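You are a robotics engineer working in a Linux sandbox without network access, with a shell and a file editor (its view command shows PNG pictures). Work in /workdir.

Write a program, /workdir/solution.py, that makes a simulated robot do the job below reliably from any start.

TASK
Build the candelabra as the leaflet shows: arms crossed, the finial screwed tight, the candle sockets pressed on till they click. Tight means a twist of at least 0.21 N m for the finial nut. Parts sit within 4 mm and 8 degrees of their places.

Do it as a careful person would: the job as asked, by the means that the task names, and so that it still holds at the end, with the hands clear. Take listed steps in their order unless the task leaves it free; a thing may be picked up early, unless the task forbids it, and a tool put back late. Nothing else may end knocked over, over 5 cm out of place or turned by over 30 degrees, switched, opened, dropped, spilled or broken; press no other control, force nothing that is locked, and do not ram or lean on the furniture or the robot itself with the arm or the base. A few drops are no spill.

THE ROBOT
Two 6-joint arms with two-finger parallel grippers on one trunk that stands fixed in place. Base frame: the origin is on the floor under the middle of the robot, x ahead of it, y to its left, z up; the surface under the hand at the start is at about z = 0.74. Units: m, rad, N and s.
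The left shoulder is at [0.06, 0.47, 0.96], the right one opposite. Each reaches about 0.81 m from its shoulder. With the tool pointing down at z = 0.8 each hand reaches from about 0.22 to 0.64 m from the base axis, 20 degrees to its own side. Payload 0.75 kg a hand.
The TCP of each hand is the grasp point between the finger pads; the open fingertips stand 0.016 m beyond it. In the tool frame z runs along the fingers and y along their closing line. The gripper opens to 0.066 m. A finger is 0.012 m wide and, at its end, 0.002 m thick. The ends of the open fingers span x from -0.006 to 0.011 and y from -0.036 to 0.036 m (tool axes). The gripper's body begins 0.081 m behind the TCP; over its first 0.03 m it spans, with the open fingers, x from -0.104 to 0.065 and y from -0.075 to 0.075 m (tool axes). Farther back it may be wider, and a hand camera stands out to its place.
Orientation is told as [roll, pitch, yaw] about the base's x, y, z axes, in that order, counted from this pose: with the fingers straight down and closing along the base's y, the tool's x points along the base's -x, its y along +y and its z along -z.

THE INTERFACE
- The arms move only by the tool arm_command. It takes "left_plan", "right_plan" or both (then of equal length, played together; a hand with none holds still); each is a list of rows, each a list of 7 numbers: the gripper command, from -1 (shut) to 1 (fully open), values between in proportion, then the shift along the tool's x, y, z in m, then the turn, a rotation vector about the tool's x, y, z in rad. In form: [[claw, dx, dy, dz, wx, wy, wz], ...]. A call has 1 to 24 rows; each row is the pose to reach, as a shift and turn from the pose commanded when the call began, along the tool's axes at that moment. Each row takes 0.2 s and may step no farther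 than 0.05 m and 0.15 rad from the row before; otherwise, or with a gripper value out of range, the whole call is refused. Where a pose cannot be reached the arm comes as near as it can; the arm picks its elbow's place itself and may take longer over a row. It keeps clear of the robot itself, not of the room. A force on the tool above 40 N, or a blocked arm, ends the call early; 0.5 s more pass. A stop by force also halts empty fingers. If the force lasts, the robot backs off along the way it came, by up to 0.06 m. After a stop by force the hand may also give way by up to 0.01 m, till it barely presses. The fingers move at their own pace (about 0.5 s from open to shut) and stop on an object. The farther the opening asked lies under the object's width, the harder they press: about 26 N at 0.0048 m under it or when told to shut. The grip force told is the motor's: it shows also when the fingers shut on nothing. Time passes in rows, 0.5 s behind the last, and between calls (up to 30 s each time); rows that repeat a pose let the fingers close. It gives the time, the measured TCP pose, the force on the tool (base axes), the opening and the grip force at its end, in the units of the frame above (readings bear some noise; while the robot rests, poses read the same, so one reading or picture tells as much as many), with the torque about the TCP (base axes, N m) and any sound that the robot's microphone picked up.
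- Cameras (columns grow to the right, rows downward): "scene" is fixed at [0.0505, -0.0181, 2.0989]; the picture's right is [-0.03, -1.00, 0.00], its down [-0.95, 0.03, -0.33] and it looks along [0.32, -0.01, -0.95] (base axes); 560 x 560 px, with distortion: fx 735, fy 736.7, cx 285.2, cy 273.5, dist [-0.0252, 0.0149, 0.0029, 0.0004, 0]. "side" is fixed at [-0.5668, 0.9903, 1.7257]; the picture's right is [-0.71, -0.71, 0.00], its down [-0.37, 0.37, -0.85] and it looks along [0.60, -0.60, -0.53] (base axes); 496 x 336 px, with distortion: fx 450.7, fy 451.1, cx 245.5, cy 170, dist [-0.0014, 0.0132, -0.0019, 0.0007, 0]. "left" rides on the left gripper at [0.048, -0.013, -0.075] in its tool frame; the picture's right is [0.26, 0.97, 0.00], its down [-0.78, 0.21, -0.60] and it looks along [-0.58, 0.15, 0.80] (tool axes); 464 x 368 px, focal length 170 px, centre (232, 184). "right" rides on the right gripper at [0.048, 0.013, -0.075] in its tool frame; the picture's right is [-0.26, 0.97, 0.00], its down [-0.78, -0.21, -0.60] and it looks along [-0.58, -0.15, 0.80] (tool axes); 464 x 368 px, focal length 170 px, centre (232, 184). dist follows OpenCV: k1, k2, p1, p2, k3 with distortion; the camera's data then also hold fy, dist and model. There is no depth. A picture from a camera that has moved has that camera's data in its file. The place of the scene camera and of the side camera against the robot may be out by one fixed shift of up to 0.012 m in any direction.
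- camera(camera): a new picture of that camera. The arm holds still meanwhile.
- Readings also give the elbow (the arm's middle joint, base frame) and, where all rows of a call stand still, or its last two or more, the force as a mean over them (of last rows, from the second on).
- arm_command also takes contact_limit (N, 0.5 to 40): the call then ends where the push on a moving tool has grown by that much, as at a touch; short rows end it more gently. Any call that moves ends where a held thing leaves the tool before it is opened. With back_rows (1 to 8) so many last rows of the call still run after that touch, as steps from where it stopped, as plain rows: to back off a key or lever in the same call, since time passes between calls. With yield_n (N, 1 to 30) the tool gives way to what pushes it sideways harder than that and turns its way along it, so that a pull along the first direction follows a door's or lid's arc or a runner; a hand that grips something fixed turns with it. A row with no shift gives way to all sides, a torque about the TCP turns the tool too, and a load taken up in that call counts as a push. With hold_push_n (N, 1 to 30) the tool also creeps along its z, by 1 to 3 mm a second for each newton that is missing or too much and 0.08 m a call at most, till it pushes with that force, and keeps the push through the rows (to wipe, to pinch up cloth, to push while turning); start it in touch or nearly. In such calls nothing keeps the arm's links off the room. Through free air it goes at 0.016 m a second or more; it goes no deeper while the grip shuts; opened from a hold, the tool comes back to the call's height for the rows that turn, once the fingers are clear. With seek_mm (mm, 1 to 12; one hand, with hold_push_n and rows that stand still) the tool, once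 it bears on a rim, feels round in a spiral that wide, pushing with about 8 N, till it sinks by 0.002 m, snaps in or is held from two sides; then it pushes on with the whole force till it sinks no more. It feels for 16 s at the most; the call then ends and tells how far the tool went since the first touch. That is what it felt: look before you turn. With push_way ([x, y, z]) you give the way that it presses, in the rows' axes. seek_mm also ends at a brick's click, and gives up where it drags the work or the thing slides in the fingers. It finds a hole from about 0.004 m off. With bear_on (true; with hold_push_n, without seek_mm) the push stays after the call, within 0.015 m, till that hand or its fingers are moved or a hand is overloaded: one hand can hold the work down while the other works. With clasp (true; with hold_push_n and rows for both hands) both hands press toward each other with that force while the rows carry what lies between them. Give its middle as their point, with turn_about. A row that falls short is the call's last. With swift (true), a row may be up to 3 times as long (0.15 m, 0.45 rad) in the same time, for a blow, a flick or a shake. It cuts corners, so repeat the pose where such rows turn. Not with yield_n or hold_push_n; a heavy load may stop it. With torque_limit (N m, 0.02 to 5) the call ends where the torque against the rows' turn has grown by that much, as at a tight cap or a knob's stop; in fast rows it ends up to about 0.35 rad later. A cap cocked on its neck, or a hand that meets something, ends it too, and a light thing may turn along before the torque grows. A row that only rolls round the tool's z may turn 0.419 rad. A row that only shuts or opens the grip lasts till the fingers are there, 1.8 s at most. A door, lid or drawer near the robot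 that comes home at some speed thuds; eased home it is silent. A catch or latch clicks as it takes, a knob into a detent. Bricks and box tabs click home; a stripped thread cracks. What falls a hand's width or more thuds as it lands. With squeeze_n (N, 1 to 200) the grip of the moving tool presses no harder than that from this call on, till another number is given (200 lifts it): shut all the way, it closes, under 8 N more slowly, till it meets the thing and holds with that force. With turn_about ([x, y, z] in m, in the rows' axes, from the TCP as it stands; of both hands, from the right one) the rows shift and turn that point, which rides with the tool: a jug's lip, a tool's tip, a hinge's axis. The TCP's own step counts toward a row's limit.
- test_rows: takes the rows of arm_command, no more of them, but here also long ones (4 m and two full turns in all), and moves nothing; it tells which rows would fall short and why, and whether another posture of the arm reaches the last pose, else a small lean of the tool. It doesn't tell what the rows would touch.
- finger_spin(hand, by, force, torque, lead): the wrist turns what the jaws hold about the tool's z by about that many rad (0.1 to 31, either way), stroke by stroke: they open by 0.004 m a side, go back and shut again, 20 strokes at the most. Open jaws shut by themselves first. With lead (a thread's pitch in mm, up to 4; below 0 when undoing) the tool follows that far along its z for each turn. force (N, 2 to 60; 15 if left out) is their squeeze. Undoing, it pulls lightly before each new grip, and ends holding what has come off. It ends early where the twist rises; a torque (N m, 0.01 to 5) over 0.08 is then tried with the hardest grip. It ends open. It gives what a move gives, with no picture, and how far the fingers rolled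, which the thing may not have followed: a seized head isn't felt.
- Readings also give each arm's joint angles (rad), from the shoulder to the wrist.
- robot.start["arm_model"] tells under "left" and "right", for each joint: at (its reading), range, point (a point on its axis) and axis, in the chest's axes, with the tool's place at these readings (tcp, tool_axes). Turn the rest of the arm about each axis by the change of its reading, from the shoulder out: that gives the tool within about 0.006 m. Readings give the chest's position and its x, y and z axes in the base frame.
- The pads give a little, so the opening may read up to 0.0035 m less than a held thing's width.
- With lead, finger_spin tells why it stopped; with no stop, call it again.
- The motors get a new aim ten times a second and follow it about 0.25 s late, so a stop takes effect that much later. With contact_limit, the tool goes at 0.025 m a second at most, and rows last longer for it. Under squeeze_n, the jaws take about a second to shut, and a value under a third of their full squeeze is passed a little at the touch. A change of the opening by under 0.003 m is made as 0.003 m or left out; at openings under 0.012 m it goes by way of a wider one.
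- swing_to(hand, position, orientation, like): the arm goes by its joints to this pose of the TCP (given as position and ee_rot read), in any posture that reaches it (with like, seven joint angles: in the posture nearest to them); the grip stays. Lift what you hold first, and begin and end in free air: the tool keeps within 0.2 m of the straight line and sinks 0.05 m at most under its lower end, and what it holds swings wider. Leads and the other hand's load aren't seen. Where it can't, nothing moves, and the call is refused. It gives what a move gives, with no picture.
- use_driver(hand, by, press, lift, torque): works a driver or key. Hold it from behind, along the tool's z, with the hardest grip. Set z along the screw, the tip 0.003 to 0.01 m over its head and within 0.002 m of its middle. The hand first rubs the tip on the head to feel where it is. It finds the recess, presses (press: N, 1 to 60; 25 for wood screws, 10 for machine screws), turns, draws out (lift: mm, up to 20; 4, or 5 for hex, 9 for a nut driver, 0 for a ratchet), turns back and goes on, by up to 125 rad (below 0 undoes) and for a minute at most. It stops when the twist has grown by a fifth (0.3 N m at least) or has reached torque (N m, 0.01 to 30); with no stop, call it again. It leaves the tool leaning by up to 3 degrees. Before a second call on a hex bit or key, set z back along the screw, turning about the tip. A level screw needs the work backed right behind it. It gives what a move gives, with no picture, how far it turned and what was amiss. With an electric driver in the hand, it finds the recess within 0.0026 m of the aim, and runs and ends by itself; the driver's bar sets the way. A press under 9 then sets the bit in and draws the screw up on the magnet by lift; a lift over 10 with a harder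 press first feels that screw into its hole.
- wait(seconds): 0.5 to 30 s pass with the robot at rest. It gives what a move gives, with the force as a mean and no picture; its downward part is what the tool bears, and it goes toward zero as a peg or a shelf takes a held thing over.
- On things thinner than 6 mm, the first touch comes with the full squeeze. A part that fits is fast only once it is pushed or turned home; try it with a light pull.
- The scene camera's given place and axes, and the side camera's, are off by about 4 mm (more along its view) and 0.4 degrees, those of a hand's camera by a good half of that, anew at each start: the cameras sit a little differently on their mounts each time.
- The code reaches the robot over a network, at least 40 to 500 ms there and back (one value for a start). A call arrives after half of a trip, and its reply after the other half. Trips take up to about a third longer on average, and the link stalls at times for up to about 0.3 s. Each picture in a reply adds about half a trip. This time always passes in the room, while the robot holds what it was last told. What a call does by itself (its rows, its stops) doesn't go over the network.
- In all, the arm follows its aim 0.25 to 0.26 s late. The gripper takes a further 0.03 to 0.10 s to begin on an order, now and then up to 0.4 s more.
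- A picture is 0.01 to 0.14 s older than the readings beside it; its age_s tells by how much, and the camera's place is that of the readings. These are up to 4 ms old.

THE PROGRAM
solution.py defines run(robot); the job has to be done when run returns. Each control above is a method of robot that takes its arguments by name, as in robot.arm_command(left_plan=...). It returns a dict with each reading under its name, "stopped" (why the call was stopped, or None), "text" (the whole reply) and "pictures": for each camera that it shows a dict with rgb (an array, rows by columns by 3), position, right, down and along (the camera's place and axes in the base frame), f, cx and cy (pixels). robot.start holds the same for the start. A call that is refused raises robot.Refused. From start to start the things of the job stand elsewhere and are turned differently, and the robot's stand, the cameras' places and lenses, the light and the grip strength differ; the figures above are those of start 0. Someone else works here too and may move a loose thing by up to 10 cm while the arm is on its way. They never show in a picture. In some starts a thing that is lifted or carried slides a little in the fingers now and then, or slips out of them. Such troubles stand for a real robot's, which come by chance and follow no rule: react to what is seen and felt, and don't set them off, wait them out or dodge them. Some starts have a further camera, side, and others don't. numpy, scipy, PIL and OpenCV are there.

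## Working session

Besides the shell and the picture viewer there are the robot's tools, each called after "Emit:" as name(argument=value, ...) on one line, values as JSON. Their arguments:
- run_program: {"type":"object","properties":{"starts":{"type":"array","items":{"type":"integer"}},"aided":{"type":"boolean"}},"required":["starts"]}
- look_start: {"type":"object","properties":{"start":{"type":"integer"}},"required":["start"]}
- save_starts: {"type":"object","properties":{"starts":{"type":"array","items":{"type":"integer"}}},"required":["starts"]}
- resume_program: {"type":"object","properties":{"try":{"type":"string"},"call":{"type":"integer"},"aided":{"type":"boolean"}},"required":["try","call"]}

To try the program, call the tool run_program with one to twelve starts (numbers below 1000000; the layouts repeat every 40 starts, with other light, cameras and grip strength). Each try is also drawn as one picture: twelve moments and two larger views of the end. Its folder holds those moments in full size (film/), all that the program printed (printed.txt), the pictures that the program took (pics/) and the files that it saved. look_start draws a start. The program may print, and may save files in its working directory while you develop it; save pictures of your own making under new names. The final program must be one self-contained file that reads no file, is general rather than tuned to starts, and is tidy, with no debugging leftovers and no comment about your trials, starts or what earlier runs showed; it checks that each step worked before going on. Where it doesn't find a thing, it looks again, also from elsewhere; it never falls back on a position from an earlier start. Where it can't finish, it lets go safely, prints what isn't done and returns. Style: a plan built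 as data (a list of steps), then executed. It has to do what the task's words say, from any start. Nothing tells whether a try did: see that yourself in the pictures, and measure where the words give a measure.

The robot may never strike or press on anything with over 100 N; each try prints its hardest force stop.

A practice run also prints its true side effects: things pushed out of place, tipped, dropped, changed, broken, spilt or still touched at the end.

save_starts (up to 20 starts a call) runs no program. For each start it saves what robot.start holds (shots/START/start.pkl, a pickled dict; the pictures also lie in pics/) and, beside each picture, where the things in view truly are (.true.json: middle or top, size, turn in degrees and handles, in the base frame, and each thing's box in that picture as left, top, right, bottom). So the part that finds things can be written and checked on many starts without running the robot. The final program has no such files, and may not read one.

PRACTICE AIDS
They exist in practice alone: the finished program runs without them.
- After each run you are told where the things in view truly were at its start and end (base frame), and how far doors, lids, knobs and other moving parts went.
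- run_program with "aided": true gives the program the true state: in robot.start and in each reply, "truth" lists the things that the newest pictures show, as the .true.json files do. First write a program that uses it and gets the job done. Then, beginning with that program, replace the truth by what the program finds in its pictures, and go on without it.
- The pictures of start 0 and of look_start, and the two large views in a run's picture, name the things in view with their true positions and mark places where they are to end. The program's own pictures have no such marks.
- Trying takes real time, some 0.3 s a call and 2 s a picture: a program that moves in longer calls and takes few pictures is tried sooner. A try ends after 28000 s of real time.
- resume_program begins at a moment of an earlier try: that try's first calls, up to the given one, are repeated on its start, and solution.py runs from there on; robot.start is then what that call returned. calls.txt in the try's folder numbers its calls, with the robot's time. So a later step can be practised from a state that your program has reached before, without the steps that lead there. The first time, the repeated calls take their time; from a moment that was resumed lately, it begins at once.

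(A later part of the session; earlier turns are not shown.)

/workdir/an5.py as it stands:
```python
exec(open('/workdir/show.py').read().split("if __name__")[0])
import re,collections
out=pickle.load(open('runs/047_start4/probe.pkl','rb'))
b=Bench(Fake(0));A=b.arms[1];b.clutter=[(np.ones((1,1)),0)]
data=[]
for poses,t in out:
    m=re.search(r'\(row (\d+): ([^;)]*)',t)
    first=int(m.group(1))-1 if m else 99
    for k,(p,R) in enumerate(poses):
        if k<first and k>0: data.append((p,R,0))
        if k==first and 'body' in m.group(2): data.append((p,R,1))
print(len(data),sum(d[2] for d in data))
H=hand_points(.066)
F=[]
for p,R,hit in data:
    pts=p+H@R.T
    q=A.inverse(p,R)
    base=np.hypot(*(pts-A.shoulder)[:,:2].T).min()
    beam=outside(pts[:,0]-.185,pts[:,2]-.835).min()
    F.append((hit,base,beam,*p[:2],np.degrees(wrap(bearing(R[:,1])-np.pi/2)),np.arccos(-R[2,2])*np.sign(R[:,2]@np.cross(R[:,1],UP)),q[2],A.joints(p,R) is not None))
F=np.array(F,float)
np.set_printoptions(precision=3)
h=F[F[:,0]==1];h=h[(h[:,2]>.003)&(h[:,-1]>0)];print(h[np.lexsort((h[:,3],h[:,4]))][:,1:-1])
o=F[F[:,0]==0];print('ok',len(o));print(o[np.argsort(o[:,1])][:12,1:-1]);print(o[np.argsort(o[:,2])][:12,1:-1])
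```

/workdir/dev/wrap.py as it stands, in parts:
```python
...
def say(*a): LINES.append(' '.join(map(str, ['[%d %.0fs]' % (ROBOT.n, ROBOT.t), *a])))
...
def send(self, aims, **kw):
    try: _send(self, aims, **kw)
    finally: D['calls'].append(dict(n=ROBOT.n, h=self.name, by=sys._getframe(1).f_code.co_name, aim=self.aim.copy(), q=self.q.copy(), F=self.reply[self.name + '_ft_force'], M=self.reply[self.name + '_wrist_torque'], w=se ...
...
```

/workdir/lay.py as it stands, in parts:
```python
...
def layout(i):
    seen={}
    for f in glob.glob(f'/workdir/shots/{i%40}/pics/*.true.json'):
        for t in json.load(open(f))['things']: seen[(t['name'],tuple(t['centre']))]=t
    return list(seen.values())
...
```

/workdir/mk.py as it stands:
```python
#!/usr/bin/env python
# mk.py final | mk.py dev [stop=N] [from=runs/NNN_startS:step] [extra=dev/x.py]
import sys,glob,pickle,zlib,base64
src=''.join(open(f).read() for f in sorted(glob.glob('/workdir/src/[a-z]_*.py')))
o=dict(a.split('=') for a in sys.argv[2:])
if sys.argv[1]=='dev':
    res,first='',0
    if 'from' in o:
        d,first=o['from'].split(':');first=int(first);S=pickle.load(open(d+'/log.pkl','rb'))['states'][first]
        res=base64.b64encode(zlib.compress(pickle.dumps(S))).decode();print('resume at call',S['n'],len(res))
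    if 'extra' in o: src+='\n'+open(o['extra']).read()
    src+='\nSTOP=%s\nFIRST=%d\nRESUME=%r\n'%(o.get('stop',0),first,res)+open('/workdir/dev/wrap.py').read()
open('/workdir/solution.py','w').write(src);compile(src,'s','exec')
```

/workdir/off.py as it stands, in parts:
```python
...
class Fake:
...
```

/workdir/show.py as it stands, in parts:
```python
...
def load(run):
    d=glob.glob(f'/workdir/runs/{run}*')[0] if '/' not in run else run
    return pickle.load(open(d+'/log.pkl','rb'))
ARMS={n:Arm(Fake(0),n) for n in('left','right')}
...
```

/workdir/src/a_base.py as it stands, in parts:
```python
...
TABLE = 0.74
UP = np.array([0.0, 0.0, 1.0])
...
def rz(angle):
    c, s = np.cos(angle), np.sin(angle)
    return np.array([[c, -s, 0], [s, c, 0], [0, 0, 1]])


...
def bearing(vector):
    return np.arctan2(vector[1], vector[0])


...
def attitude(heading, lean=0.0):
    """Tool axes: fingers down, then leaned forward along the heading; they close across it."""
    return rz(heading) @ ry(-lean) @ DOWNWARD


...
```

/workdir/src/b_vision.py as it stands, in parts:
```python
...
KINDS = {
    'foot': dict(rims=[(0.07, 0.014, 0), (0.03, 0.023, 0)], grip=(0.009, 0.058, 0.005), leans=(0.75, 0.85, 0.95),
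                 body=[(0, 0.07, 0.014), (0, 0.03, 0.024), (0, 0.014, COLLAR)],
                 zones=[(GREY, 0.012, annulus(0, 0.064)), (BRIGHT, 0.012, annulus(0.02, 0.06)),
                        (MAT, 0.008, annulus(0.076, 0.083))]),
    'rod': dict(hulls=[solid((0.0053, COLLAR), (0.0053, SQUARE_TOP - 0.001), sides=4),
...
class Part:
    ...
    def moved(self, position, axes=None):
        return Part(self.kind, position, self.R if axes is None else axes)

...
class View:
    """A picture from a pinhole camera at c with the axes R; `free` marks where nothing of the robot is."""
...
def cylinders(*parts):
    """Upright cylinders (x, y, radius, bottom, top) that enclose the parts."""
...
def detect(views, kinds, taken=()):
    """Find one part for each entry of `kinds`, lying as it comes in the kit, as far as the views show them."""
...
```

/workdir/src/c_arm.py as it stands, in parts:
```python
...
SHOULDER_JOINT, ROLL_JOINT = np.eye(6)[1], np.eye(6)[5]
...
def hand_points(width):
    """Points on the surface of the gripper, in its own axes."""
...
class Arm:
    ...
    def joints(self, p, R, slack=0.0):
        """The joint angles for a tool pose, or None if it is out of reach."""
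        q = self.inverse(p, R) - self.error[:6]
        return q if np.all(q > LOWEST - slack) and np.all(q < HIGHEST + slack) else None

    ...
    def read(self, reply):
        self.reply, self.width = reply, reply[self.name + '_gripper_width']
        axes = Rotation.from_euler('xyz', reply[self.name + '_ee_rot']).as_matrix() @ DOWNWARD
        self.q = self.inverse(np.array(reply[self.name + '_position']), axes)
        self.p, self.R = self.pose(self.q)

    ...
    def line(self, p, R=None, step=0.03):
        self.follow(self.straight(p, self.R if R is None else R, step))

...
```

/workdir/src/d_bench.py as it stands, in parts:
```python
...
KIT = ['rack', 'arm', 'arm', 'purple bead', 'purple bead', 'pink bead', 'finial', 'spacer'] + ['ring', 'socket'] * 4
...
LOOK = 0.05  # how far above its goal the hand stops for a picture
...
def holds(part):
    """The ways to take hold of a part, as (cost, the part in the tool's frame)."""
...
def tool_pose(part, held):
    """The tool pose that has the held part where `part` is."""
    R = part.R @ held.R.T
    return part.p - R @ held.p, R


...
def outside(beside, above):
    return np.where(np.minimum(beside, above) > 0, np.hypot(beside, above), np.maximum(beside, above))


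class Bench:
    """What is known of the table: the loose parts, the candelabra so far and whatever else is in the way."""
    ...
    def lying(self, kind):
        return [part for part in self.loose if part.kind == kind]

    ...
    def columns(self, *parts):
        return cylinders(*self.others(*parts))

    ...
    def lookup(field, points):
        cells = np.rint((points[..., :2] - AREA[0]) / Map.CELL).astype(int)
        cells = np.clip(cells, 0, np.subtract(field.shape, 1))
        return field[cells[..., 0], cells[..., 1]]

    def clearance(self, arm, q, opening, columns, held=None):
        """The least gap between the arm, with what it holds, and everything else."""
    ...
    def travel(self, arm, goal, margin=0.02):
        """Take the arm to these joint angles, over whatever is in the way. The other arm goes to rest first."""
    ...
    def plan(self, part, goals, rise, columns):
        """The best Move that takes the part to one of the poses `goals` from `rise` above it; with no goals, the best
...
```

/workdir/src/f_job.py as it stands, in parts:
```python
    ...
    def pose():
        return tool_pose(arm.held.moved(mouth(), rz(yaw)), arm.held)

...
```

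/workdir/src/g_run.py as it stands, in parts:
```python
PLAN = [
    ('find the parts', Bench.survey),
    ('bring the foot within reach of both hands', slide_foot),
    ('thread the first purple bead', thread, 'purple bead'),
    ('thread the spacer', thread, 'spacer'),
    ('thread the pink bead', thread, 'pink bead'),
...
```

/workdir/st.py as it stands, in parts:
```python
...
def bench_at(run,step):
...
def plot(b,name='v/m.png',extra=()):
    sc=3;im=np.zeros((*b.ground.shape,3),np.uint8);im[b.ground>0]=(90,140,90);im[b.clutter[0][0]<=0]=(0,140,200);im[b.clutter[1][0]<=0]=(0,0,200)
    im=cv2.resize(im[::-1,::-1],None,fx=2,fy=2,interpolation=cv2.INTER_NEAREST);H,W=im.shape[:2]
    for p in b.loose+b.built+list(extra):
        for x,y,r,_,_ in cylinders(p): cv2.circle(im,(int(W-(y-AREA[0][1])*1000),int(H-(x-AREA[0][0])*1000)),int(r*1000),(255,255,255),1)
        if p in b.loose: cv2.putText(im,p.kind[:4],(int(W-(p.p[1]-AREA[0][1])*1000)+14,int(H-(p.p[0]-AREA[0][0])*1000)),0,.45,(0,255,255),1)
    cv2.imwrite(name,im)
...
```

```bash
cd /workdir; cat >> an5.py <<'E'
print('hits');h=F[F[:,0]==1];print(h[np.argsort(-h[:,2])][:40,1:])
for p,R in [(np.array([.2381,-.4109,.7922]),attitude(np.pi,.15)),(np.array([.2381,-.4109,.7922]),attitude(np.pi,-.15)),(np.array([.2346,-.4093,.757]),attitude(np.pi,.15))]:
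    pts=p+H@R.T;print(np.hypot(*(pts-A.shoulder)[:,:2].T).min(),outside(pts[:,0]-.185,pts[:,2]-.835).min(),A.joints(p,R))
E
python an5.py | sed -n '/hits/,$p'
```

```text
hits
[[   0.087    0.016    0.25    -0.47     0.       0.3      2.89     0.   ]
 [   0.087    0.016    0.25    -0.47     0.       0.3      2.89     0.   ]
 [   0.119    0.015    0.28    -0.53  -164.224    0.       2.566    1.   ]
 [   0.098    0.015    0.28    -0.47  -163.866    0.       2.595    1.   ]
 [   0.095    0.006    0.25    -0.41    23.199    0.3      2.858    0.   ]
 [   0.095    0.006    0.25    -0.41    23.199    0.3      2.858    0.   ]
 [   0.1      0.003    0.2     -0.47     0.      -0.3      2.667    1.   ]
 [   0.1      0.003    0.2     -0.47     0.      -0.3      2.667    1.   ]
 [   0.346    0.       0.25    -0.1     77.716    0.       1.824    1.   ]
 [   0.121    0.       0.25    -0.41    77.113    0.       2.668    1.   ]
 [   0.157    0.       0.25    -0.35    76.966    0.       2.578    1.   ]
 [   0.121    0.       0.25    -0.53   -77.113    0.       2.668    1.   ]
 [   0.163    0.       0.25    -0.6    -79.071    0.       2.558    1.   ]
 [   0.199   -0.       0.25    -0.28    74.794    0.       2.419    1.   ]
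 [   0.109   -0.       0.25    -0.47    74.485    0.       2.7      1.   ]
 [   0.109   -0.       0.25    -0.47   -74.485    0.       2.7      1.   ]
 [   0.19    -0.       0.25    -0.28   -74.175    0.       2.419    1.   ]
 [   0.144   -0.001    0.25    -0.35   -72.003    0.       2.578    1.   ]
 [   0.122   -0.001    0.25    -0.41   -71.856    0.       2.668    1.   ]
 [   0.122   -0.001    0.25    -0.53    71.856    0.       2.668    1.   ]
 [   0.321   -0.001    0.25    -0.1    -71.253    0.       1.824    1.   ]
 [   0.15    -0.001    0.25    -0.6     69.898    0.       2.558    1.   ]
 [   0.26    -0.001    0.25    -0.2     69.763    0.       2.185    1.   ]
 [   0.442   -0.001    0.25     0.      67.989    0.       1.355    1.   ]
 [   0.442   -0.001    0.25     0.      67.989    0.       1.355    1.   ]
 [   0.251   -0.001    0.25    -0.2    -64.309    0.       2.185    1.   ]
 [   0.1     -0.005    0.225   -0.47     0.       0.       2.786    0.   ]
 [   0.1     -0.005    0.225   -0.47     0.       0.       2.786    0.   ]
 [   0.111   -0.007    0.225   -0.41    19.983    0.       2.75     0.   ]
 [   0.111   -0.007    0.225   -0.41    19.983    0.       2.75     0.   ]
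 [   0.111   -0.007    0.225   -0.53   -19.983    0.       2.75     0.   ]
 [   0.111   -0.007    0.225   -0.53   -19.983    0.       2.75     0.   ]
 [   0.281   -0.007    0.25    -0.2     84.66    -0.3      1.97     1.   ]
 [   0.137   -0.007    0.25    -0.6     84.795   -0.3      2.636    1.   ]
 [   0.275   -0.009    0.25    -0.1    -86.15    -0.3      2.037    1.   ]
 [   0.116   -0.009    0.25    -0.53    86.753   -0.3      2.687    1.   ]
 [   0.116   -0.009    0.25    -0.41   -86.753   -0.3      2.687    1.   ]
 [   0.132   -0.009    0.25    -0.35   -86.9     -0.3      2.655    1.   ]
 [   0.14    -0.009    0.225   -0.6    -23.337    0.       2.63     1.   ]
 [   0.117   -0.011    0.225   -0.47   -44.691   -0.3      2.625    1.   ]]
0.08046819776807404 0.03462142799777638 [ 0.277  0.061  2.601  0.07   0.625 -2.924]
0.050792448795980424 0.018109581484977367 [ 0.379 -0.074  2.795 -0.197  0.286 -2.577]
0.07799002713980703 0.023298481933896973 [ 0.289  0.215  2.618  0.097  0.454 -2.943]
```

View /workdir/start0/pics/000_side.png

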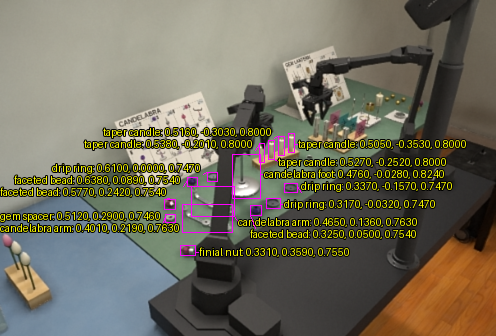

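```bash
cd /workdir; grep -h "out of reach" runs/04[3-6]*/printed_full.txt | grep -v "robot's body" | cut -c1-200 | head; cat > t.py <<'E'
exec(open('/workdir/st.py').read())
b=bench_at('046_start9',13);plot(b)
ring,=b.lying('ring');print(ring.p)
c=b.lying('candle')
for ex in ([],c[1:3],c[:3],c,c+b.lying('rack'),b.loose):
    m=b.plan(ring,[],0,b.columns(ring,*ex));print(len(ex),m.cost,m.arm and (m.arm.name,np.arccos(-tool_pose(ring.moved(ring.p,m.axes),m.held)[1][2,2])))
b.clutter=[(np.ones((1,1)),0)]
m=b.plan(ring,[],0,b.columns(*b.loose));print(m.cost)
E
python t.py; grep -n "Could not\|!" runs/046_start4/printed_full.txt | head -5 | cut -c1-250
```

```text
[353 553s]   ! arm_command ["left hand out of reach, approached as far as the arm can: row 1 (row 1: the arm can't take that pose from this posture; short by 0.0 m and 0.07 rad)"]
[ 0.6487 -0.0639  0.74  ]
0 inf None
2 inf None
3 inf None
4 inf None
5 1.3743287694672652 ('right', np.float64(0.6999999999999998))
10 1.3743287694672652 ('right', np.float64(0.6999999999999998))
1.3743287694672652
17:[109 219s]   ! arm_command ['stops so far: 1, the hardest at 40 N', 'stopped in row 1 (left hand): the force on the tool passed its limit at 40 N (the readings are from after the stop); the commanded pose is now the measured one']
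18:[109 219s] Could not thread the first purple bead: the left arm stopped: stopped in row 1 (left hand): the force on the tool passed its limit at 40 N (the readings are from after the stop); the commanded pose is now the measured one.
96:[363 679s]   ! arm_command ['stops so far: 1, the hardest at 40 N', 'stopped in row 4 (left hand): the torque grew by the amount asked; the commanded pose is now the measured one']
128:[473 860s]   ! arm_command ["right hand out of reach, approached as far as the arm can: row 2 (row 2: the arm would meet the robot's body; short by 0.015 m and 0.0 rad)", 'stops so far: 1, the hardest at 40 N']
129:[474 861s]   ! arm_command ["right hand out of reach, approached as far as the arm can: row 1 (row 1: the arm would meet the robot's body; short by 0.021 m and 0.017 rad)", 'stops so far: 1, the hardest at 40 N']
```

View /workdir/v/m.png

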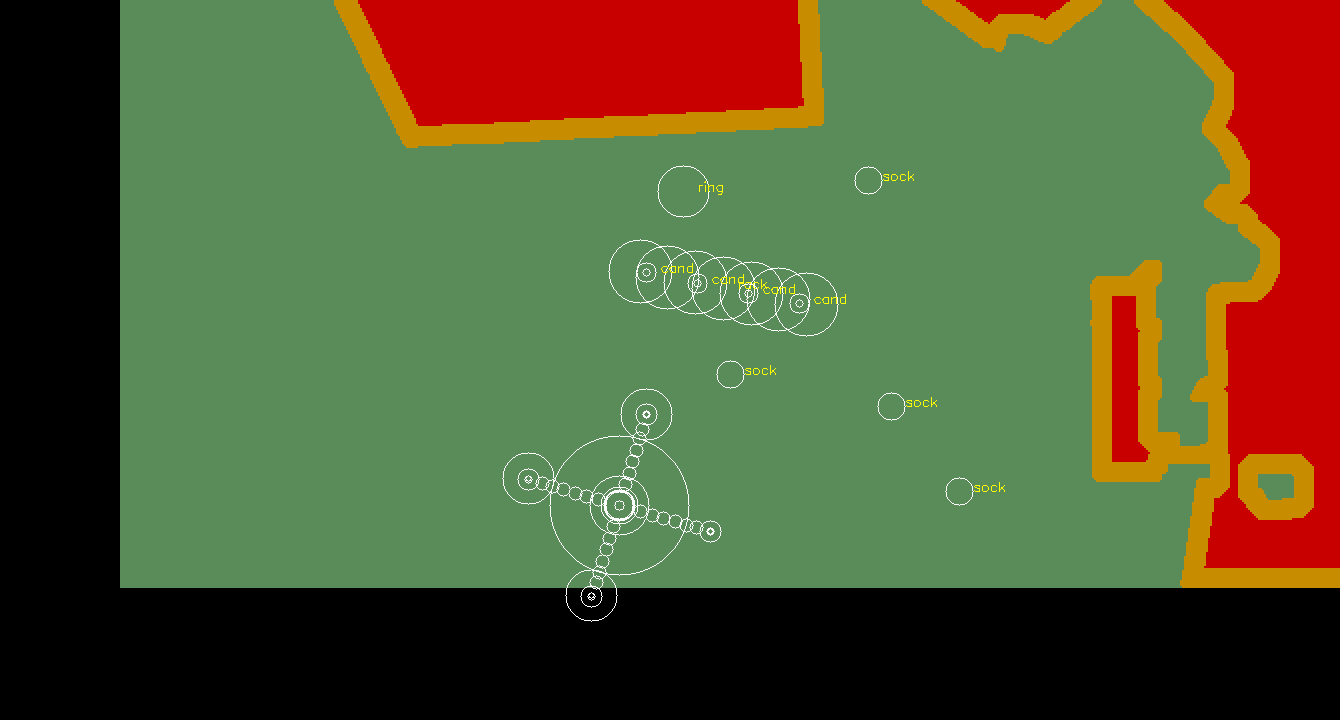

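```bash
cd /workdir; cat > t.py <<'E'
exec(open('/workdir/st.py').read())
b=bench_at('046_start9',13)
ring,=b.lying('ring');c=b.lying('candle');arm=b.arms[1]
for ex in ([],c):
  res=[]
  for lean in np.arange(.45,.95,.03):
    KINDS['ring']['leans']=(lean,)
    (_,held),=holds(ring)
    for h in np.radians(np.arange(-30,110,3)):
        p,R=tool_pose(ring.moved(ring.p,rz(h)),held);q=arm.joints(p,R)
        if q is not None: res.append((b.clearance(arm,q,.066,b.columns(ring,*ex))*1e3,lean,np.degrees(h),arm.joints(p+LOOK*UP,R) is not None,*q[1:3]))
  print(np.array(sorted(res)[::-1][:8]))
E
python t.py; cat lay.py; cat t_plan.py | head -40; python show.py 046_start4 calls 100 109 | cut -c1-170;  grep -B8 "^\[109 " runs/046_start4/printed_full.txt | cut -c1-170 | head -9; python show.py 046_start6 calls 139 147 | cut -c1-170;  grep -B6 "^\[147 " runs/046_start6/printed_full.txt | cut -c1-170 | head -7
```

```text
[[-2.9071  0.78   54.      1.      1.1972  0.7761]
 [-4.3848  0.69   39.      1.      1.1926  0.741 ]
 [-4.7611  0.69   30.      1.      1.1929  0.7405]
 [-4.8655  0.69   42.      1.      1.198   0.7299]
 [-4.919   0.81   54.      1.      1.1858  0.8161]
 [-4.919   0.81   57.      1.      1.2048  0.7763]
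 [-5.0464  0.72   39.      1.      1.1741  0.7938]
 [-5.4896  0.75   39.      1.      1.1589  0.8405]]
[[ 0.1699  0.75   18.      1.      1.1958  0.7635]
 [-0.5993  0.72   21.      1.      1.1986  0.743 ]
 [-0.6764  0.69   30.      1.      1.1929  0.7405]
 [-0.8078  0.72   30.      1.      1.1743  0.7932]
 [-0.8248  0.75   21.      1.      1.1823  0.7916]
 [-0.9239  0.75   30.      1.      1.1591  0.8399]
 [-1.0531  0.69   27.      1.      1.1985  0.729 ]
 [-1.1582  0.72   24.      1.      1.1876  0.7657]]
import json,glob,numpy as np
def layout(i):
    seen={}
    for f in glob.glob(f'/workdir/shots/{i%40}/pics/*.true.json'):
        for t in json.load(open(f))['things']: seen[(t['name'],tuple(t['centre']))]=t
    return list(seen.values())
if __name__=='__main__':
  for i in range(40):
    ts=layout(i);o=[]
    def d(t): return np.hypot(t['centre'][0]-.06,t['centre'][1]-.47),np.hypot(t['centre'][0]-.06,t['centre'][1]+.47)
    s=f'{i:2d} '
    for n,k in [('candelabra foot','foot'),('faceted bead','bead'),('gem spacer','sp'),('candelabra arm','arm'),('finial nut','fin'),('drip ring','ring'),('taper candle','cand')]:
        D=np.array([d(t) for t in ts if t['name']==n])
        if k=='foot': s+=f'{k} {D[0,0]:.2f}/{D[0,1]:.2f} '
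        elif k in('ring','cand'): s+=f'{k} R{D[:,1].max():.2f} best{D.min(1).max():.2f} '
        else: s+=f'{k} {D[:,0].min():.2f}-{D[:,0].max():.2f} '
    print(s)
exec(open('t_cal.py').read().split("if __name__")[0])
for n in (0,5,11,39):
    A,O,sc,vs,parts,S,e=cal(n,False)
    b=Bench(Fake(n));b.arms=list(A.values());b.overhead=O;b.views=vs;b.chart=Map(vs,*AREA)
    b.built=[p for p in parts if p.kind=='foot'];found=[p for p in parts if p.kind!='foot'];b.loose=found+b.find_candles(sc,found);b.map_clutter(sc)
    t=time.time();st=choose_station(b);print(n,'foot',b.foot.p,'station',st,time.time()-t)
    def carry(bench,move):
        print('  carry',move.part.kind,move.part.p[:2],move.arm and move.arm.name,'%.2f'%move.cost,move.goal and move.goal.p,'%.1f'%(time.time()-t))
        bench.loose.remove(move.part);bench.loose.append(move.goal)
    clear_station(b)
    pickle.dump((b.clutter,b.ground),open(f'v/maps{n}.pkl','wb'))
    class Stop(Exception): pass
    def trav(arm,q,**k):
        L=sys._getframe(1).f_locals;print('  slide',arm.name,'%.2f'%L['total'],L['heading'],L['step'],np.round(L['twists'],1),L['held'].R[2,2],time.time()-t);raise Stop
    b.travel=trav
    try: slide_foot(b)
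    except Stop: pass
101 l follow [0.4811 0.3461 0.7701] hd -159.8 lag [-3  4  6  1  3 -4] F [-0.4, -0.5, 1.6] M [0.01, 0.1, 0.03] w 0.0525 0.1
102 l settle [0.4863 0.3452 0.7712] hd -160.1 lag [-3  8 11  2  0  1] F [-1.9, 0.7, 0.6] M [0.01, -0.04, -0.04] w 0.0525 0.0
103 l settle [0.4832 0.346  0.7694] hd -160.2 lag [-3 33  1  2 -6  2] F [3.1, -0.9, -2.2] M [-0.02, -0.09, 0.01] w 0.0525 0.1
104 l settle [0.4819 0.3465 0.77  ] hd -160.2 lag [-2 35  2  2 -4  2] F [2.2, -0.6, -2.1] M [0.0, -0.12, -0.03] w 0.0525 0.0
105 l follow [0.4812 0.3458 0.7597] hd -160.3 lag [ 2  2  3  0 10  8] F [-4.2, 2.1, 7.2] M [-0.16, 0.08, -0.07] w 0.0521 0.1
106 l settle [0.4812 0.3458 0.7597] hd -160.3 lag [-4  1  3  0 18  8] F [-5.4, 1.0, 9.7] M [-0.2, 0.01, -0.04] w 0.0519 0.0
107 l settle [0.4815 0.3456 0.7594] hd -160.5 lag [-6 -2  5  0 21 11] F [-8.0, 1.6, 17.2] M [-0.32, 0.04, -0.19] w 0.0512 0.0
108 l settle [0.4828 0.3448 0.7592] hd -159.3 lag [-7 -1 19 -3 20  1] F [-14.7, 3.3, 12.7] M [0.1, 0.11, 0.05] w 0.0533 1.7
109 l grip [0.4848 0.3447 0.7597] hd -158.6 lag [ 0 16 10  0  0  0] F [0.8, -1.1, -0.9] M [-0.05, -0.1, 0.01] w 0.0437 0.0
[54 119s]    fit 4 confirm ring sup 0.95 d [-2.  -1.3  0. ] [0. 0. 0.]
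[62 130s]    fit 5 gauge ring sup 0.99 d [-0.4 -0.5  0.6] [ 0.1  0.3 -0. ]
[62 130s]   held [ 0.7  0.6 18.8] w 0.0496 gf 22.9
[64 136s]    fit 6 gauge ring sup 1.00 d [-0.1  0.1  0.1] [0.1 0.1 0. ]
[69 143s]    fit 7 confirm ring sup 1.00 d [0.2 0.  0. ] [0. 0. 0.]
[94 191s] == step 2 thread the first purple bead real 114
[94 191s]   pick purple bead [0.4818 0.3463] left cost 0.05 lean 0.15 -> [ 0.2901 -0.0299  0.8403]
[100 208s]    fit 12 confirm purple bead sup 0.94 d [ 0.6 -0.2  0. ] [0. 0. 0.]
[109 219s]   ! arm_command ['stops so far: 1, the hardest at 40 N', 'stopped in row 1 (left hand): the force on the tool passed its limit at 40 N (the readings are from a
141 r follow [0.2564 0.0588 0.8117] hd -219.8 lag [ 1  2 16 -3 -4  2] F [-1.1, -2.9, 1.1] M [0.07, 0.0, -0.01] w 0.0534 0.0
143 r follow [0.2565 0.0541 0.77  ] hd -219.9 lag [ 2  7 -1 -4  7  2] F [-0.4, 0.4, 0.6] M [-0.07, 0.04, -0.03] w 0.0534 0.0
144 r follow [0.2569 0.0542 0.76  ] hd -219.9 lag [ 2  3 -1 -7  9  3] F [-0.6, -1.5, 7.6] M [-0.02, -0.12, 0.0] w 0.0531 0.1
145 r settle [0.2569 0.0542 0.76  ] hd -219.9 lag [ 2  3 -4 -7 16  3] F [-1.9, -5.0, 8.1] M [0.05, -0.15, -0.05] w 0.0528 0.1
146 r settle [0.2573 0.0548 0.7598] hd -220.4 lag [ 1  4 -6 -3 18  9] F [-1.3, -6.3, 14.8] M [-0.08, -0.26, -0.09] w 0.0518 0.0
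147 r grip [0.2577 0.0554 0.7601] hd -220.1 lag [ 0 16 10  0  0  0] F [1.1, 0.9, 2.6] M [-0.16, 0.04, 0.05] w 0.0368 32.9
[129 212s]    fit 22 gauge spacer sup 0.75 d [-0.6 -0.1  0.4] [-0.4 -0.4  0. ]
[132 217s]    sink from [ 0.3276 -0.0204  0.9149] to [ 0.3269 -0.019   0.8991] want 0.9008 F [-2.7, 3.3, -0.1]
[136 222s]    fit 27 check spacer sup 0.85 d [-0.6  0.7 -0.1] [0. 0. 0.]
[136 222s] == step 4 thread the pink bead real 136
[136 222s]   pick pink bead [0.2569 0.0557] right cost 0.56 lean 0.15 -> [ 0.3271 -0.02    0.8391]
[142 241s]    fit 28 confirm pink bead sup 0.82 d [-1.  -0.5  0. ] [0. 0. 0.]
[147 246s]   ! arm_command ['stops so far: 1, the hardest at 40 N', 'stopped in row 1 (right hand): the force on the tool passed its limit at 40 N (the readings are from 
```

```bash
cd /workdir; cat > t.py <<'E'
exec(open('/workdir/st.py').read())
for i in range(40):
    b=Bench(Fake(0));b.clutter=[(np.ones((1,1)),0)]
    T=layout(i);c=[Part('candle',[*t['centre'][:2],TABLE+.006]) for t in T if t['name']=='taper candle']
    if len(c)<4: print(i,'candles',len(c));continue
    P=np.array([x.p for x in c]);d=P[P[:,1].argmax()]-P[P[:,1].argmin()]
    rack=Part('rack',[*P.mean(0)[:2],TABLE],rz(bearing(d)))
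    parts=[Part('ring',[*t['centre'][:2],TABLE]) for t in T if t['name']=='drip ring']+[Part('purple bead',[*t['centre'][:2],TABLE]) for t in T if t['name']=='faceted bead']
    parts+=[Part('spacer',[*t['centre'][:2],TABLE]) for t in T if t['name']=='gem spacer']
    try:
        sc=View(Fake(i).start['pictures']['scene']);f=detect([sc],['foot']+KIT);parts+=[p for p in f if p.kind=='socket' and p.score>.5]
    except Exception as e: print(e)
    for p in parts:
        if p.p[0]<.5: continue
        a=b.plan(p,[],0,cylinders(rack,*c)).cost
        if a>3.5: print(i,p.kind,p.p[:2],'rack',rack.p[:2],'%.2f'%a,'no candles %.2f'%b.plan(p,[],0,cylinders(rack)).cost,'nothing %.2f'%b.plan(p,[],0,cylinders()).cost,flush=True)
E
timeout 550 python t.py; cat > t1.py <<'E'
exec(open('/workdir/show.py').read().split("if __name")[0])
for d in sorted(glob.glob('runs/046_start*')):
    D=load(d);C=D['calls']
    F=np.array([c['F'][2] for c in C if c['by'] in('poise',) or c['by']=='follow' and ARMS[c['h']].pose(c['q'])[0][2]>.79])
    G=np.array([a['F'][2] for a,b in zip(C,C[1:]) if b['by']=='grip' and ARMS[a['h']].pose(a['q'])[0][2]<.775])
    print(d,np.percentile(F,[1,10,50,90,97,99]).round(1),np.sort(G).round().astype(int))
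E
python t1.py
```

```text
9 ring [ 0.643 -0.072] rack [ 0.545  -0.1105] inf no candles inf nothing 1.19
26 socket [ 0.6855 -0.1942] rack [ 0.5925 -0.287 ] inf no candles 0.65 nothing 0.65
30 socket [ 0.638  -0.0254] rack [ 0.5245 -0.032 ] inf no candles inf nothing 1.94
39 socket [ 0.6017 -0.0015] rack [ 0.4958 -0.066 ] inf no candles 1.41 nothing 1.37
runs/046_start1 [-3.1 -2.1 -0.1  1.3  4.1  7.5] [-3 -2 -2 -1  0  0  0  0  0  1  1  1  1  2  2  4  7 10 11]
runs/046_start2 [-3.  -2.2 -0.1  1.3  2.3  7.1] [-3 -2 -2 -1 -1 -1 -1  0  0  1  1  1  1  1  1  1  2  3  5  6]
runs/046_start4 [-3.1 -2.1 -0.1  1.4  3.4  7.4] [-2 -2 -1  0  1  1  2  2  3  4  6  6  8 13 13]
runs/046_start5 [-3.1 -2.1 -0.1  1.4  2.6  8.7] [-2 -2 -2 -2 -2 -1 -1 -1 -1  0  0  0  1  1  1  1  1  2  2  2  4  5  8]
runs/046_start6 [-3.3 -2.2 -0.1  1.2  1.9  3.7] [-2 -2 -2 -2  1  2  3  4  5  8  8  8  8 11 11 15 15 16 18]
runs/046_start7 [-3.1 -2.1 -0.2  1.2  2.7  7.2] [-2 -2 -1 -1 -1  0  0  0  1  1  1  1  1  1  1  2  2  2  2  3  6  7  8  8 11]
runs/046_start8 [-3.3 -2.2 -0.1  1.3  2.2  7.9] [-3 -2 -2 -2 -1  0  0  1  1  1  1  2  2  3  4  5  6  7  8  9 13]
runs/046_start9 [-2.9 -2.  -0.1  1.3  3.5  7.3] [-4 -3 -3 -2 -2  0  1  2  2  2  2  8 13 18]
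```

```bash
cd /workdir; cat > dev/e22.py <<'E'
def probe(bench):
    arm = bench.arms[1]
    for lean, hd in ((0, 0.1), (0.85, 0.1), (1.0, 0.1), (1.15, 0.1), (1.3, 0.1)):
        R = attitude(hd, lean); p = np.array([.5 + .12 * lean, -.46, TABLE])
        low = (hand_points(.066) @ R[2]).min()
        arm.opening = .066
        bench.travel(arm, arm.joints(p + (0.04 - low) * UP, R, .2))
        arm.line(p + (0.008 - low) * UP, R)
        for k in range(30):
            arm.send([arm.aim + SHOULDER_JOINT * .004] * 2)
            if arm.reply['right_ft_force'][2] > 6: break
        say('FAILED lean', lean, 'tcp z', arm.p[2] - TABLE, 'model', -(hand_points(.066) @ arm.R[2]).min(), 'lean now', np.arccos(-arm.R[2, 2]), arm.reply['right_ft_force'], arm.reply['right_wrist_torque'])
        arm.line(arm.p + .05 * UP)
PLAN[13:] = [('probe', probe)]
E
./mk.py dev from=runs/046_start9:13 extra=dev/e22.py
```

```text
resume at call 504 330504
```

Emit:
resume_program(try="runs/046_start9", call=504, aided=true)

```text
start 9: the program ran to its end; ended at 1034 s after 91 calls; force stops 6, the hardest at 41 N; side effects: none; picture: runs/048_start9/film.png
truly, at the start (base frame, m): candelabra foot middle [0.498, 0.084, 0.824], turned 90.0 degrees; faceted bead middle [0.36, 0.442, 0.754], turned -91.0 degrees; gem spacer middle [0.349, 0.156, 0.746], turned -29.0 degrees; faceted bead middle [0.412, 0.308, 0.754], turned -90.0 degrees; candelabra arm middle [0.377, 0.22, 0.763], turned -3.0 degrees; faceted bead middle [0.57, 0.444, 0.754], turned 24.0 degrees; candelabra arm middle [0.558, 0.36, 0.763], turned -15.0 degrees; drip ring middle [0.323, -0.117, 0.747], turned 49.0 degrees; taper candle middle [0.561, -0.034, 0.8], turned -102.0 degrees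; drip ring middle [0.504, -0.36, 0.747], turned 135.0 degrees; taper candle middle [0.55, -0.085, 0.8], turned -102.0 degrees; drip ring middle [0.634, 0.062, 0.747], turned -170.0 degrees; taper candle middle [0.54, -0.136, 0.8], turned -102.0 degrees; drip ring middle [0.643, -0.072, 0.747], turned -6.0 degrees; taper candle middle [0.529, -0.187, 0.8], turned -102.0 degrees; finial nut middle [0.531, 0.227, 0.755], turned -70.0 degrees
truly, at the end (base frame, m): candelabra foot middle [0.33, -0.003, 0.824], turned 75.0 degrees; faceted bead middle [0.33, -0.003, 0.871], turned -23.0 degrees; gem spacer middle [0.33, -0.002, 0.808], turned 101.0 degrees; faceted bead middle [0.329, -0.002, 0.829], turned 88.0 degrees; candelabra arm middle [0.33, -0.002, 0.908], turned 163.0 degrees; faceted bead middle [0.33, -0.002, 0.788], turned -49.0 degrees; candelabra arm middle [0.329, -0.002, 0.866], turned -107.0 degrees; drip ring middle [0.357, 0.089, 0.882], turned -122.0 degrees; taper candle middle [0.561, -0.034, 0.8], turned -102.0 degrees; drip ring middle [0.421, -0.031, 0.924], turned -4.0 degrees; taper candle middle [0.55, -0.085, 0.8], turned -102.0 degrees; drip ring middle [0.238, 0.026, 0.924], turned -120.0 degrees; taper candle middle [0.54, -0.136, 0.8], turned -102.0 degrees; drip ring middle [0.643, -0.072, 0.747], turned -6.0 degrees; taper candle middle [0.529, -0.187, 0.8], turned -102.0 degrees; finial nut middle [0.33, -0.003, 0.921], turned 37.0 degrees
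[529 906s] FAILED lean 0 tcp z 0.04150615594720297 model 0.016707766526350483 lean now 0.04879138246136199 [-6.8, 2.1, 26.9] [-1.73, -0.87, -0.22]
[535 918s] FAILED lean 0.85 tcp z 0.07830267358508669 model 0.019444415316108552 lean now 0.9773487247412791 [-5.1, 1.5, 38.1] [-2.0, 2.71, -0.27]
[539 924s]   ! arm_command ['stops so far: 2, the hardest at 41 N', 'stopped in row 4 (right hand): the force on the tool passed its limit at 41 N (th
[539 924s] Could not probe: the right arm stopped: stopped in row 4 (right hand): the force on the tool passed its limit at 41 N (the readings are fro
[549 947s]   ! arm_command ['stops so far: 3, the hardest at 41 N', 'stopped in row 3 (right hand): the force on the tool passed its limit at 40 N (th
[549 947s] Could not probe: the right arm stopped: stopped in row 3 (right hand): the force on the tool passed its limit at 40 N (the readings are fro
[559 965s] FAILED lean 0 tcp z 0.04207540313341518 model 0.01678298850795047 lean now 0.05563474299802683 [-3.2, 2.7, 26.5] [-1.75, -0.61, -0.16]
[565 977s] FAILED lean 0.85 tcp z 0.07822880103578944 model 0.01939364177357174 lean now 0.9712758735218328 [-6.4, 0.9, 38.5] [-1.94, 2.83, -0.22]
[569 984s]   ! arm_command ['stops so far: 4, the hardest at 41 N', 'stopped in row 4 (right hand): the force on the tool passed its limit at 40 N (th
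[569 984s] Could not probe: the right arm stopped: stopped in row 4 (right hand): the force on the tool passed its limit at 40 N (the readings are fro
[579 1006s]   ! arm_command ['stops so far: 5, the hardest at 41 N', 'stopped in row 3 (right hand): the force on the tool passed its limit at 40 N (t
[579 1006s] Could not probe: the right arm stopped: stopped in row 3 (right hand): the force on the tool passed its limit at 40 N (the readings are fr
[588 1023s]   ! arm_command ['stops so far: 6, the hardest at 41 N', 'stopped in row 3 (right hand): the force on the tool passed its limit at 40 N (t
[588 1023s] Could not probe: the right arm stopped: stopped in row 3 (right hand): the force on the tool passed its limit at 40 N (the readings are fr
[586 1016s] == step 13 probe real 61
end real 69
```

```bash
cd /workdir; sed -i "s/bench.arms\[1\]/bench.arms[0]/; s/-.46, TABLE/.42, TABLE/; s/right_/left_/g; s/(0, 0.1), (0.85, 0.1), (1.0, 0.1), (1.15, 0.1), (1.3, 0.1)/(0, -0.1), (0.85, -0.1), (1.0, -0.1), (1.15, -0.1), (1.3, -0.1)/; s/\[.5 + .12/[.48 + .12/" dev/e22.py; cat dev/e22.py | head -6; ./mk.py dev from=runs/046_start9:13 extra=dev/e22.py
```

```text
def probe(bench):
    arm = bench.arms[0]
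    for lean, hd in ((0, -0.1), (0.85, -0.1), (1.0, -0.1), (1.15, -0.1), (1.3, -0.1)):
        R = attitude(hd, lean); p = np.array([.48 + .12 * lean, .42, TABLE])
        low = (hand_points(.066) @ R[2]).min()
        arm.opening = .066
resume at call 504 330504
```

Emit:
resume_program(try="runs/046_start9", call=504, aided=true)

```text
start 9: the program ran to its end; ended at 996 s after 99 calls; force stops 0; side effects: none; picture: runs/049_start9/film.png
truly, at the start (base frame, m): candelabra foot middle [0.498, 0.084, 0.824], turned 90.0 degrees; faceted bead middle [0.36, 0.442, 0.754], turned -91.0 degrees; gem spacer middle [0.349, 0.156, 0.746], turned -29.0 degrees; faceted bead middle [0.412, 0.308, 0.754], turned -90.0 degrees; candelabra arm middle [0.377, 0.22, 0.763], turned -3.0 degrees; faceted bead middle [0.57, 0.444, 0.754], turned 24.0 degrees; candelabra arm middle [0.558, 0.36, 0.763], turned -15.0 degrees; drip ring middle [0.323, -0.117, 0.747], turned 49.0 degrees; taper candle middle [0.561, -0.034, 0.8], turned -102.0 degrees; drip ring middle [0.504, -0.36, 0.747], turned 135.0 degrees; taper candle middle [0.55, -0.085, 0.8], turned -102.0 degrees; drip ring middle [0.634, 0.062, 0.747], turned -170.0 degrees; taper candle middle [0.54, -0.136, 0.8], turned -102.0 degrees; drip ring middle [0.643, -0.072, 0.747], turned -6.0 degrees; taper candle middle [0.529, -0.187, 0.8], turned -102.0 degrees; finial nut middle [0.531, 0.227, 0.755], turned -70.0 degrees
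truly, at the end (base frame, m): candelabra foot middle [0.33, -0.003, 0.824], turned 75.0 degrees; faceted bead middle [0.33, -0.003, 0.871], turned -23.0 degrees; gem spacer middle [0.33, -0.002, 0.808], turned 101.0 degrees; faceted bead middle [0.329, -0.002, 0.829], turned 88.0 degrees; candelabra arm middle [0.33, -0.002, 0.908], turned 163.0 degrees; faceted bead middle [0.33, -0.002, 0.788], turned -49.0 degrees; candelabra arm middle [0.329, -0.002, 0.866], turned -107.0 degrees; drip ring middle [0.357, 0.089, 0.882], turned -122.0 degrees; taper candle middle [0.561, -0.034, 0.8], turned -102.0 degrees; drip ring middle [0.421, -0.031, 0.924], turned -4.0 degrees; taper candle middle [0.55, -0.085, 0.8], turned -102.0 degrees; drip ring middle [0.238, 0.026, 0.924], turned -120.0 degrees; taper candle middle [0.54, -0.136, 0.8], turned -102.0 degrees; drip ring middle [0.643, -0.072, 0.747], turned -6.0 degrees; taper candle middle [0.529, -0.187, 0.8], turned -102.0 degrees; finial nut middle [0.33, -0.003, 0.921], turned 37.0 degrees
[517 870s] FAILED lean 0 tcp z 0.01658657752585535 model 0.016093270035478092 lean now 0.009545767923576538 [-2.6, -0.3, 9.1] [0.23, -0.13, 0.07]
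[518 871s] Could not probe: the left arm does not reach the place.
[532 892s] FAILED lean 0 tcp z 0.01647724038240439 model 0.01607038361399241 lean now 0.01442095256365022 [-0.3, 0.7, 7.4] [0.27, 0.03, 0.04]
[533 894s] Could not probe: the left arm does not reach the place.
[547 915s] FAILED lean 0 tcp z 0.016775258103201796 model 0.01615994845022778 lean now 0.019537322790091776 [-2.0, 0.8, 7.0] [-0.14, -0.09, -0.01]
[548 916s] Could not probe: the left arm does not reach the place.
[563 938s] FAILED lean 0 tcp z 0.016378125260575804 model 0.016078297564775502 lean now 0.016411778960991007 [-3.6, 0.2, 8.8] [0.25, -0.15, 0.05]
[564 939s] Could not probe: the left arm does not reach the place.
[578 960s] FAILED lean 0 tcp z 0.01617617336291277 model 0.016129137525424497 lean now 0.01948142034015654 [-4.0, 1.2, 8.3] [0.29, -0.1, 0.05]
[579 962s] Could not probe: the left arm does not reach the place.
[595 985s] FAILED lean 0 tcp z 0.01637710224210953 model 0.016186650309215143 lean now 0.01772925076205335 [-3.3, 1.5, 11.4] [-0.34, 0.03, -0.06]
[596 986s] Could not probe: the left arm does not reach the place.
[586 971s] == step 13 probe real 35
end real 41
```

```bash
cd /workdir; cat > dev/e22.py <<'E'
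def probe(bench):
    arm = bench.arms[0]
    for lean, x in ((0.75, .765), (0.9, .785), (1.0, .795), (1.1, .81)):
        R = attitude(-.07, lean); p = np.array([x, .42, TABLE])
        low = (hand_points(.066) @ R[2]).min()
        arm.opening = .066
        bench.travel(arm, arm.joints(p + (0.04 - low) * UP, R, .2))
        arm.line(p + (0.012 - low) * UP, R)
        for k in range(30):
            arm.send([arm.aim + SHOULDER_JOINT * .003] * 2)
            if arm.reply['left_ft_force'][2] > 5: break
        say('FAILED lean', lean, 'tcp z %.4f' % (arm.p[2] - TABLE), 'model %.4f' % -(hand_points(.066) @ arm.R[2]).min(), 'lean now %.3f' % np.arccos(-arm.R[2, 2]), arm.reply['left_ft_force'], arm.reply['left_wrist_torque'])
        arm.line(arm.p + .05 * UP)
PLAN[13:] = [('probe', probe)]
E
cat > t.py <<'E'
exec(open('/workdir/st.py').read())
b=bench_at('046_start9',13);arm=b.arms[0]
for lean, x in ((0.75, .765), (0.9, .785), (1.0, .795), (1.1, .81)):
    R = attitude(-.07, lean); p = np.array([x, .42, TABLE]);low = (hand_points(.066) @ R[2]).min()
    print(low,arm.joints(p+(.04-low)*UP,R,.06),arm.joints(p+(-.008-low)*UP,R,.06),b.lookup(b.ground,p))
E
python t.py; ./mk.py dev from=runs/046_start9:13 extra=dev/e22.py
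```

```text
-0.017160131982167807 [-0.0854  1.07    0.874   0.0039  0.4492  0.0016] [-0.0854  1.1707  0.8395  0.0042  0.383   0.0013] 0.08001709
-0.016212374769350498 [-0.0829  1.1139  0.8664 -0.0021  0.2629  0.0089] None 0.08001709
-0.015376604772353409 None None 0.08001709
-0.02481596153992616 None None 0.08001709
resume at call 504 330504
```

```bash
cd /workdir; sed -i "s/((0.75, .765), (0.9, .785), (1.0, .795), (1.1, .81))/((0.5, .45), (0.95, .45), (1.05, .45), (1.15, .45), (1.25, .45))/; s/attitude(-.07, lean)/attitude(1.3, lean)/" dev/e22.py t.py; python t.py;  ./mk.py dev from=runs/046_start9:13 extra=dev/e22.py
```

```text
-0.017876725299079587 [-0.3866  0.4881  1.9279  0.6596  0.8984 -2.1319] [-0.3866  0.6134  1.9221  0.7267  0.8062 -2.2333] 0.08001709
-0.015814253469737128 [-0.5519  0.6721  1.8626  0.9991  1.2094 -2.5095] [-0.5519  0.8058  1.8248  1.0325  1.1586 -2.5974] 0.08001709
-0.02005982316751504 [-0.5775  0.7117  1.842   1.0458  1.2939 -2.5535] [-0.5775  0.8465  1.7977  1.0704  1.2493 -2.6359] 0.08001709
-0.02951007293239038 [-0.5987  0.7394  1.824   1.087   1.3836 -2.581 ] [-0.5987  0.8747  1.7754  1.1034  1.3437 -2.6597] 0.08001709
-0.03866546780325849 [-0.6154  0.7695  1.8062  1.1276  1.4716 -2.6038] [-0.6154  0.9056  1.7526  1.1365  1.4364 -2.6789] 0.08001709
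resume at call 504 330504
```

Emit:
resume_program(try="runs/046_start9", call=504, aided=true)

```text
start 9: the program ran to its end; ended at 955 s after 91 calls; force stops 0; side effects: none; picture: runs/050_start9/film.png
truly, at the start (base frame, m): candelabra foot middle [0.498, 0.084, 0.824], turned 90.0 degrees; faceted bead middle [0.36, 0.442, 0.754], turned -91.0 degrees; gem spacer middle [0.349, 0.156, 0.746], turned -29.0 degrees; faceted bead middle [0.412, 0.308, 0.754], turned -90.0 degrees; candelabra arm middle [0.377, 0.22, 0.763], turned -3.0 degrees; faceted bead middle [0.57, 0.444, 0.754], turned 24.0 degrees; candelabra arm middle [0.558, 0.36, 0.763], turned -15.0 degrees; drip ring middle [0.323, -0.117, 0.747], turned 49.0 degrees; taper candle middle [0.561, -0.034, 0.8], turned -102.0 degrees; drip ring middle [0.504, -0.36, 0.747], turned 135.0 degrees; taper candle middle [0.55, -0.085, 0.8], turned -102.0 degrees; drip ring middle [0.634, 0.062, 0.747], turned -170.0 degrees; taper candle middle [0.54, -0.136, 0.8], turned -102.0 degrees; drip ring middle [0.643, -0.072, 0.747], turned -6.0 degrees; taper candle middle [0.529, -0.187, 0.8], turned -102.0 degrees; finial nut middle [0.531, 0.227, 0.755], turned -70.0 degrees
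truly, at the end (base frame, m): candelabra foot middle [0.33, -0.003, 0.824], turned 75.0 degrees; faceted bead middle [0.33, -0.003, 0.871], turned -23.0 degrees; gem spacer middle [0.33, -0.002, 0.808], turned 101.0 degrees; faceted bead middle [0.329, -0.002, 0.829], turned 88.0 degrees; candelabra arm middle [0.33, -0.002, 0.908], turned 163.0 degrees; faceted bead middle [0.33, -0.002, 0.788], turned -49.0 degrees; candelabra arm middle [0.329, -0.002, 0.866], turned -107.0 degrees; drip ring middle [0.357, 0.089, 0.882], turned -122.0 degrees; taper candle middle [0.561, -0.034, 0.8], turned -102.0 degrees; drip ring middle [0.421, -0.031, 0.924], turned -4.0 degrees; taper candle middle [0.55, -0.085, 0.8], turned -102.0 degrees; drip ring middle [0.238, 0.026, 0.924], turned -120.0 degrees; taper candle middle [0.54, -0.136, 0.8], turned -102.0 degrees; drip ring middle [0.643, -0.072, 0.747], turned -6.0 degrees; taper candle middle [0.529, -0.187, 0.8], turned -102.0 degrees; finial nut middle [0.33, -0.003, 0.921], turned 37.0 degrees
[522 875s] FAILED lean 0.5 tcp z 0.0194 model 0.0183 lean now 0.500 [-1.8, 1.4, 5.2] [-0.08, -0.18, -0.06]
[537 892s] FAILED lean 0.95 tcp z 0.0174 model 0.0159 lean now 0.952 [-1.4, 0.0, 5.7] [-0.06, -0.16, -0.05]
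[557 914s] FAILED lean 1.05 tcp z 0.0171 model 0.0213 lean now 1.060 [-1.3, -0.7, 6.0] [-0.07, -0.12, -0.03]
[576 934s] FAILED lean 1.15 tcp z 0.0261 model 0.0306 lean now 1.153 [-2.5, 2.3, 6.3] [-0.58, 0.17, -0.2]
[594 953s] FAILED lean 1.25 tcp z 0.0359 model 0.0394 lean now 1.253 [-1.2, -0.8, 7.7] [-0.62, 0.2, -0.06]
[595 955s] The candelabra is built.
[507 0s] == step 13 probe real 1
end real 26
```

```bash
cd /workdir; for s in 2 5 8; do grep -B7 -m1 "step 19 press" runs/046_start$s/printed_full.txt | cut -c1-150; grep -A40 -m1 "step 19 press" runs/046_start$s/printed_full.txt | grep "locate pin" | head -3| cut -c1-100; done
```

```text
[650 1051s]    fit 228 gauge socket sup 0.88 d [ 0.9  0.5 -0.9] [-0.1  0.2 -0. ]
[650 1051s]   held [16.8  0.2 26.7] w 0.0262 gf 32.6
[653 1060s]    fit 229 gauge socket sup 0.85 d [-0.2 -0.1 -0.2] [-0.2  0.3 -0. ]
[653 1060s]    fit 233 locate pin sup 0.92 d [2.4 1.5 0. ] [0. 0. 0.]
[657 1067s]    sink from [0.2147 0.0018 0.8983] to [0.2126 0.0019 0.8847] want 0.8848 F [-0.1, -1.5, 1.3]
[661 1071s]    fit 237 locate pin sup 0.92 d [0.  0.1 0. ] [0. 0. 0.]
[661 1071s]    fit 238 check socket sup 0.88 d [-0.2  0.2 -0. ] [0. 0. 0.]
[661 1071s] == step 19 press socket 3 until it clicks real 502
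[664 1078s]    fit 242 locate pin sup 0.85 d [-0.4 -0.4  0. ] [0. 0. 0.]
[692 1126s]    fit 253 locate pin sup 0.77 d [-0.3 -0.3  0. ] [0. 0. 0.]
[720 1176s]    fit 264 locate pin sup 0.75 d [-0.1 -0.3  0. ] [0. 0. 0.]
[712 1085s]    fit 236 gauge socket sup 1.00 d [ 0.4  0.4 -0.1] [0.  0.1 0. ]
[712 1085s]   held [ 1.  -0.5 31.2] w 0.027 gf 29.1
[714 1088s]    fit 237 gauge socket sup 0.94 d [-0.1 -0.1  0.1] [ 0.   0.1 -0. ]
[714 1088s]    fit 241 locate pin sup 0.95 d [-0.1  0.1  0. ] [0. 0. 0.]
[721 1101s]    sink from [0.237  0.0261 0.9412] to [0.2375 0.0253 0.928 ] want 0.9285 F [-0.7, -0.2, 0.4]
[725 1105s]    fit 245 locate pin sup 0.83 d [-0.1  0.1  0. ] [0. 0. 0.]
[725 1105s]    fit 246 check socket sup 0.98 d [0.4 0.3 0.4] [0. 0. 0.]
[725 1105s] == step 19 press socket 3 until it clicks real 518
[731 1122s]    fit 250 locate pin sup 0.85 d [-1.4 -2.2  0. ] [0. 0. 0.]
[757 1165s]    fit 261 locate pin sup 0.71 d [-0.2 -0.2  0. ] [0. 0. 0.]
[785 1212s]    fit 272 locate pin sup 0.71 d [-0.1 -0.1  0. ] [0. 0. 0.]
[665 1004s]    fit 221 gauge socket sup 0.92 d [-0.7 -1.1 -0.2] [ 0.4 -0.2 -0. ]
[665 1004s]   held [ 0.9  0.  32. ] w 0.0267 gf 32.4
[667 1008s]    fit 222 gauge socket sup 1.00 d [ 0.   0.1 -0.2] [-0.1  0.   0. ]
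[667 1008s]    fit 226 locate pin sup 0.90 d [0.  0.2 0. ] [0. 0. 0.]
[672 1016s]    sink from [0.2027 0.0741 0.9373] to [0.2023 0.0732 0.9273] want 0.9255 F [-1.3, -4.0, -0.2]
[676 1020s]    fit 230 locate pin sup 0.82 d [-0.1  0.1  0. ] [0. 0. 0.]
[676 1020s]    fit 231 check socket sup 0.83 d [-0.3 -0.7 -0.3] [0. 0. 0.]
[676 1020s] == step 19 press socket 3 until it clicks real 490
[682 1038s]    fit 235 locate pin sup 0.87 d [-0.2 -0.2  0. ] [0. 0. 0.]
[708 1081s]    fit 246 locate pin sup 0.70 d [-0.1 -0.1  0. ] [0. 0. 0.]
[729 1117s]    fit 257 locate pin sup 0.63 d [-0.1 -0.1  0. ] [0. 0. 0.]
```

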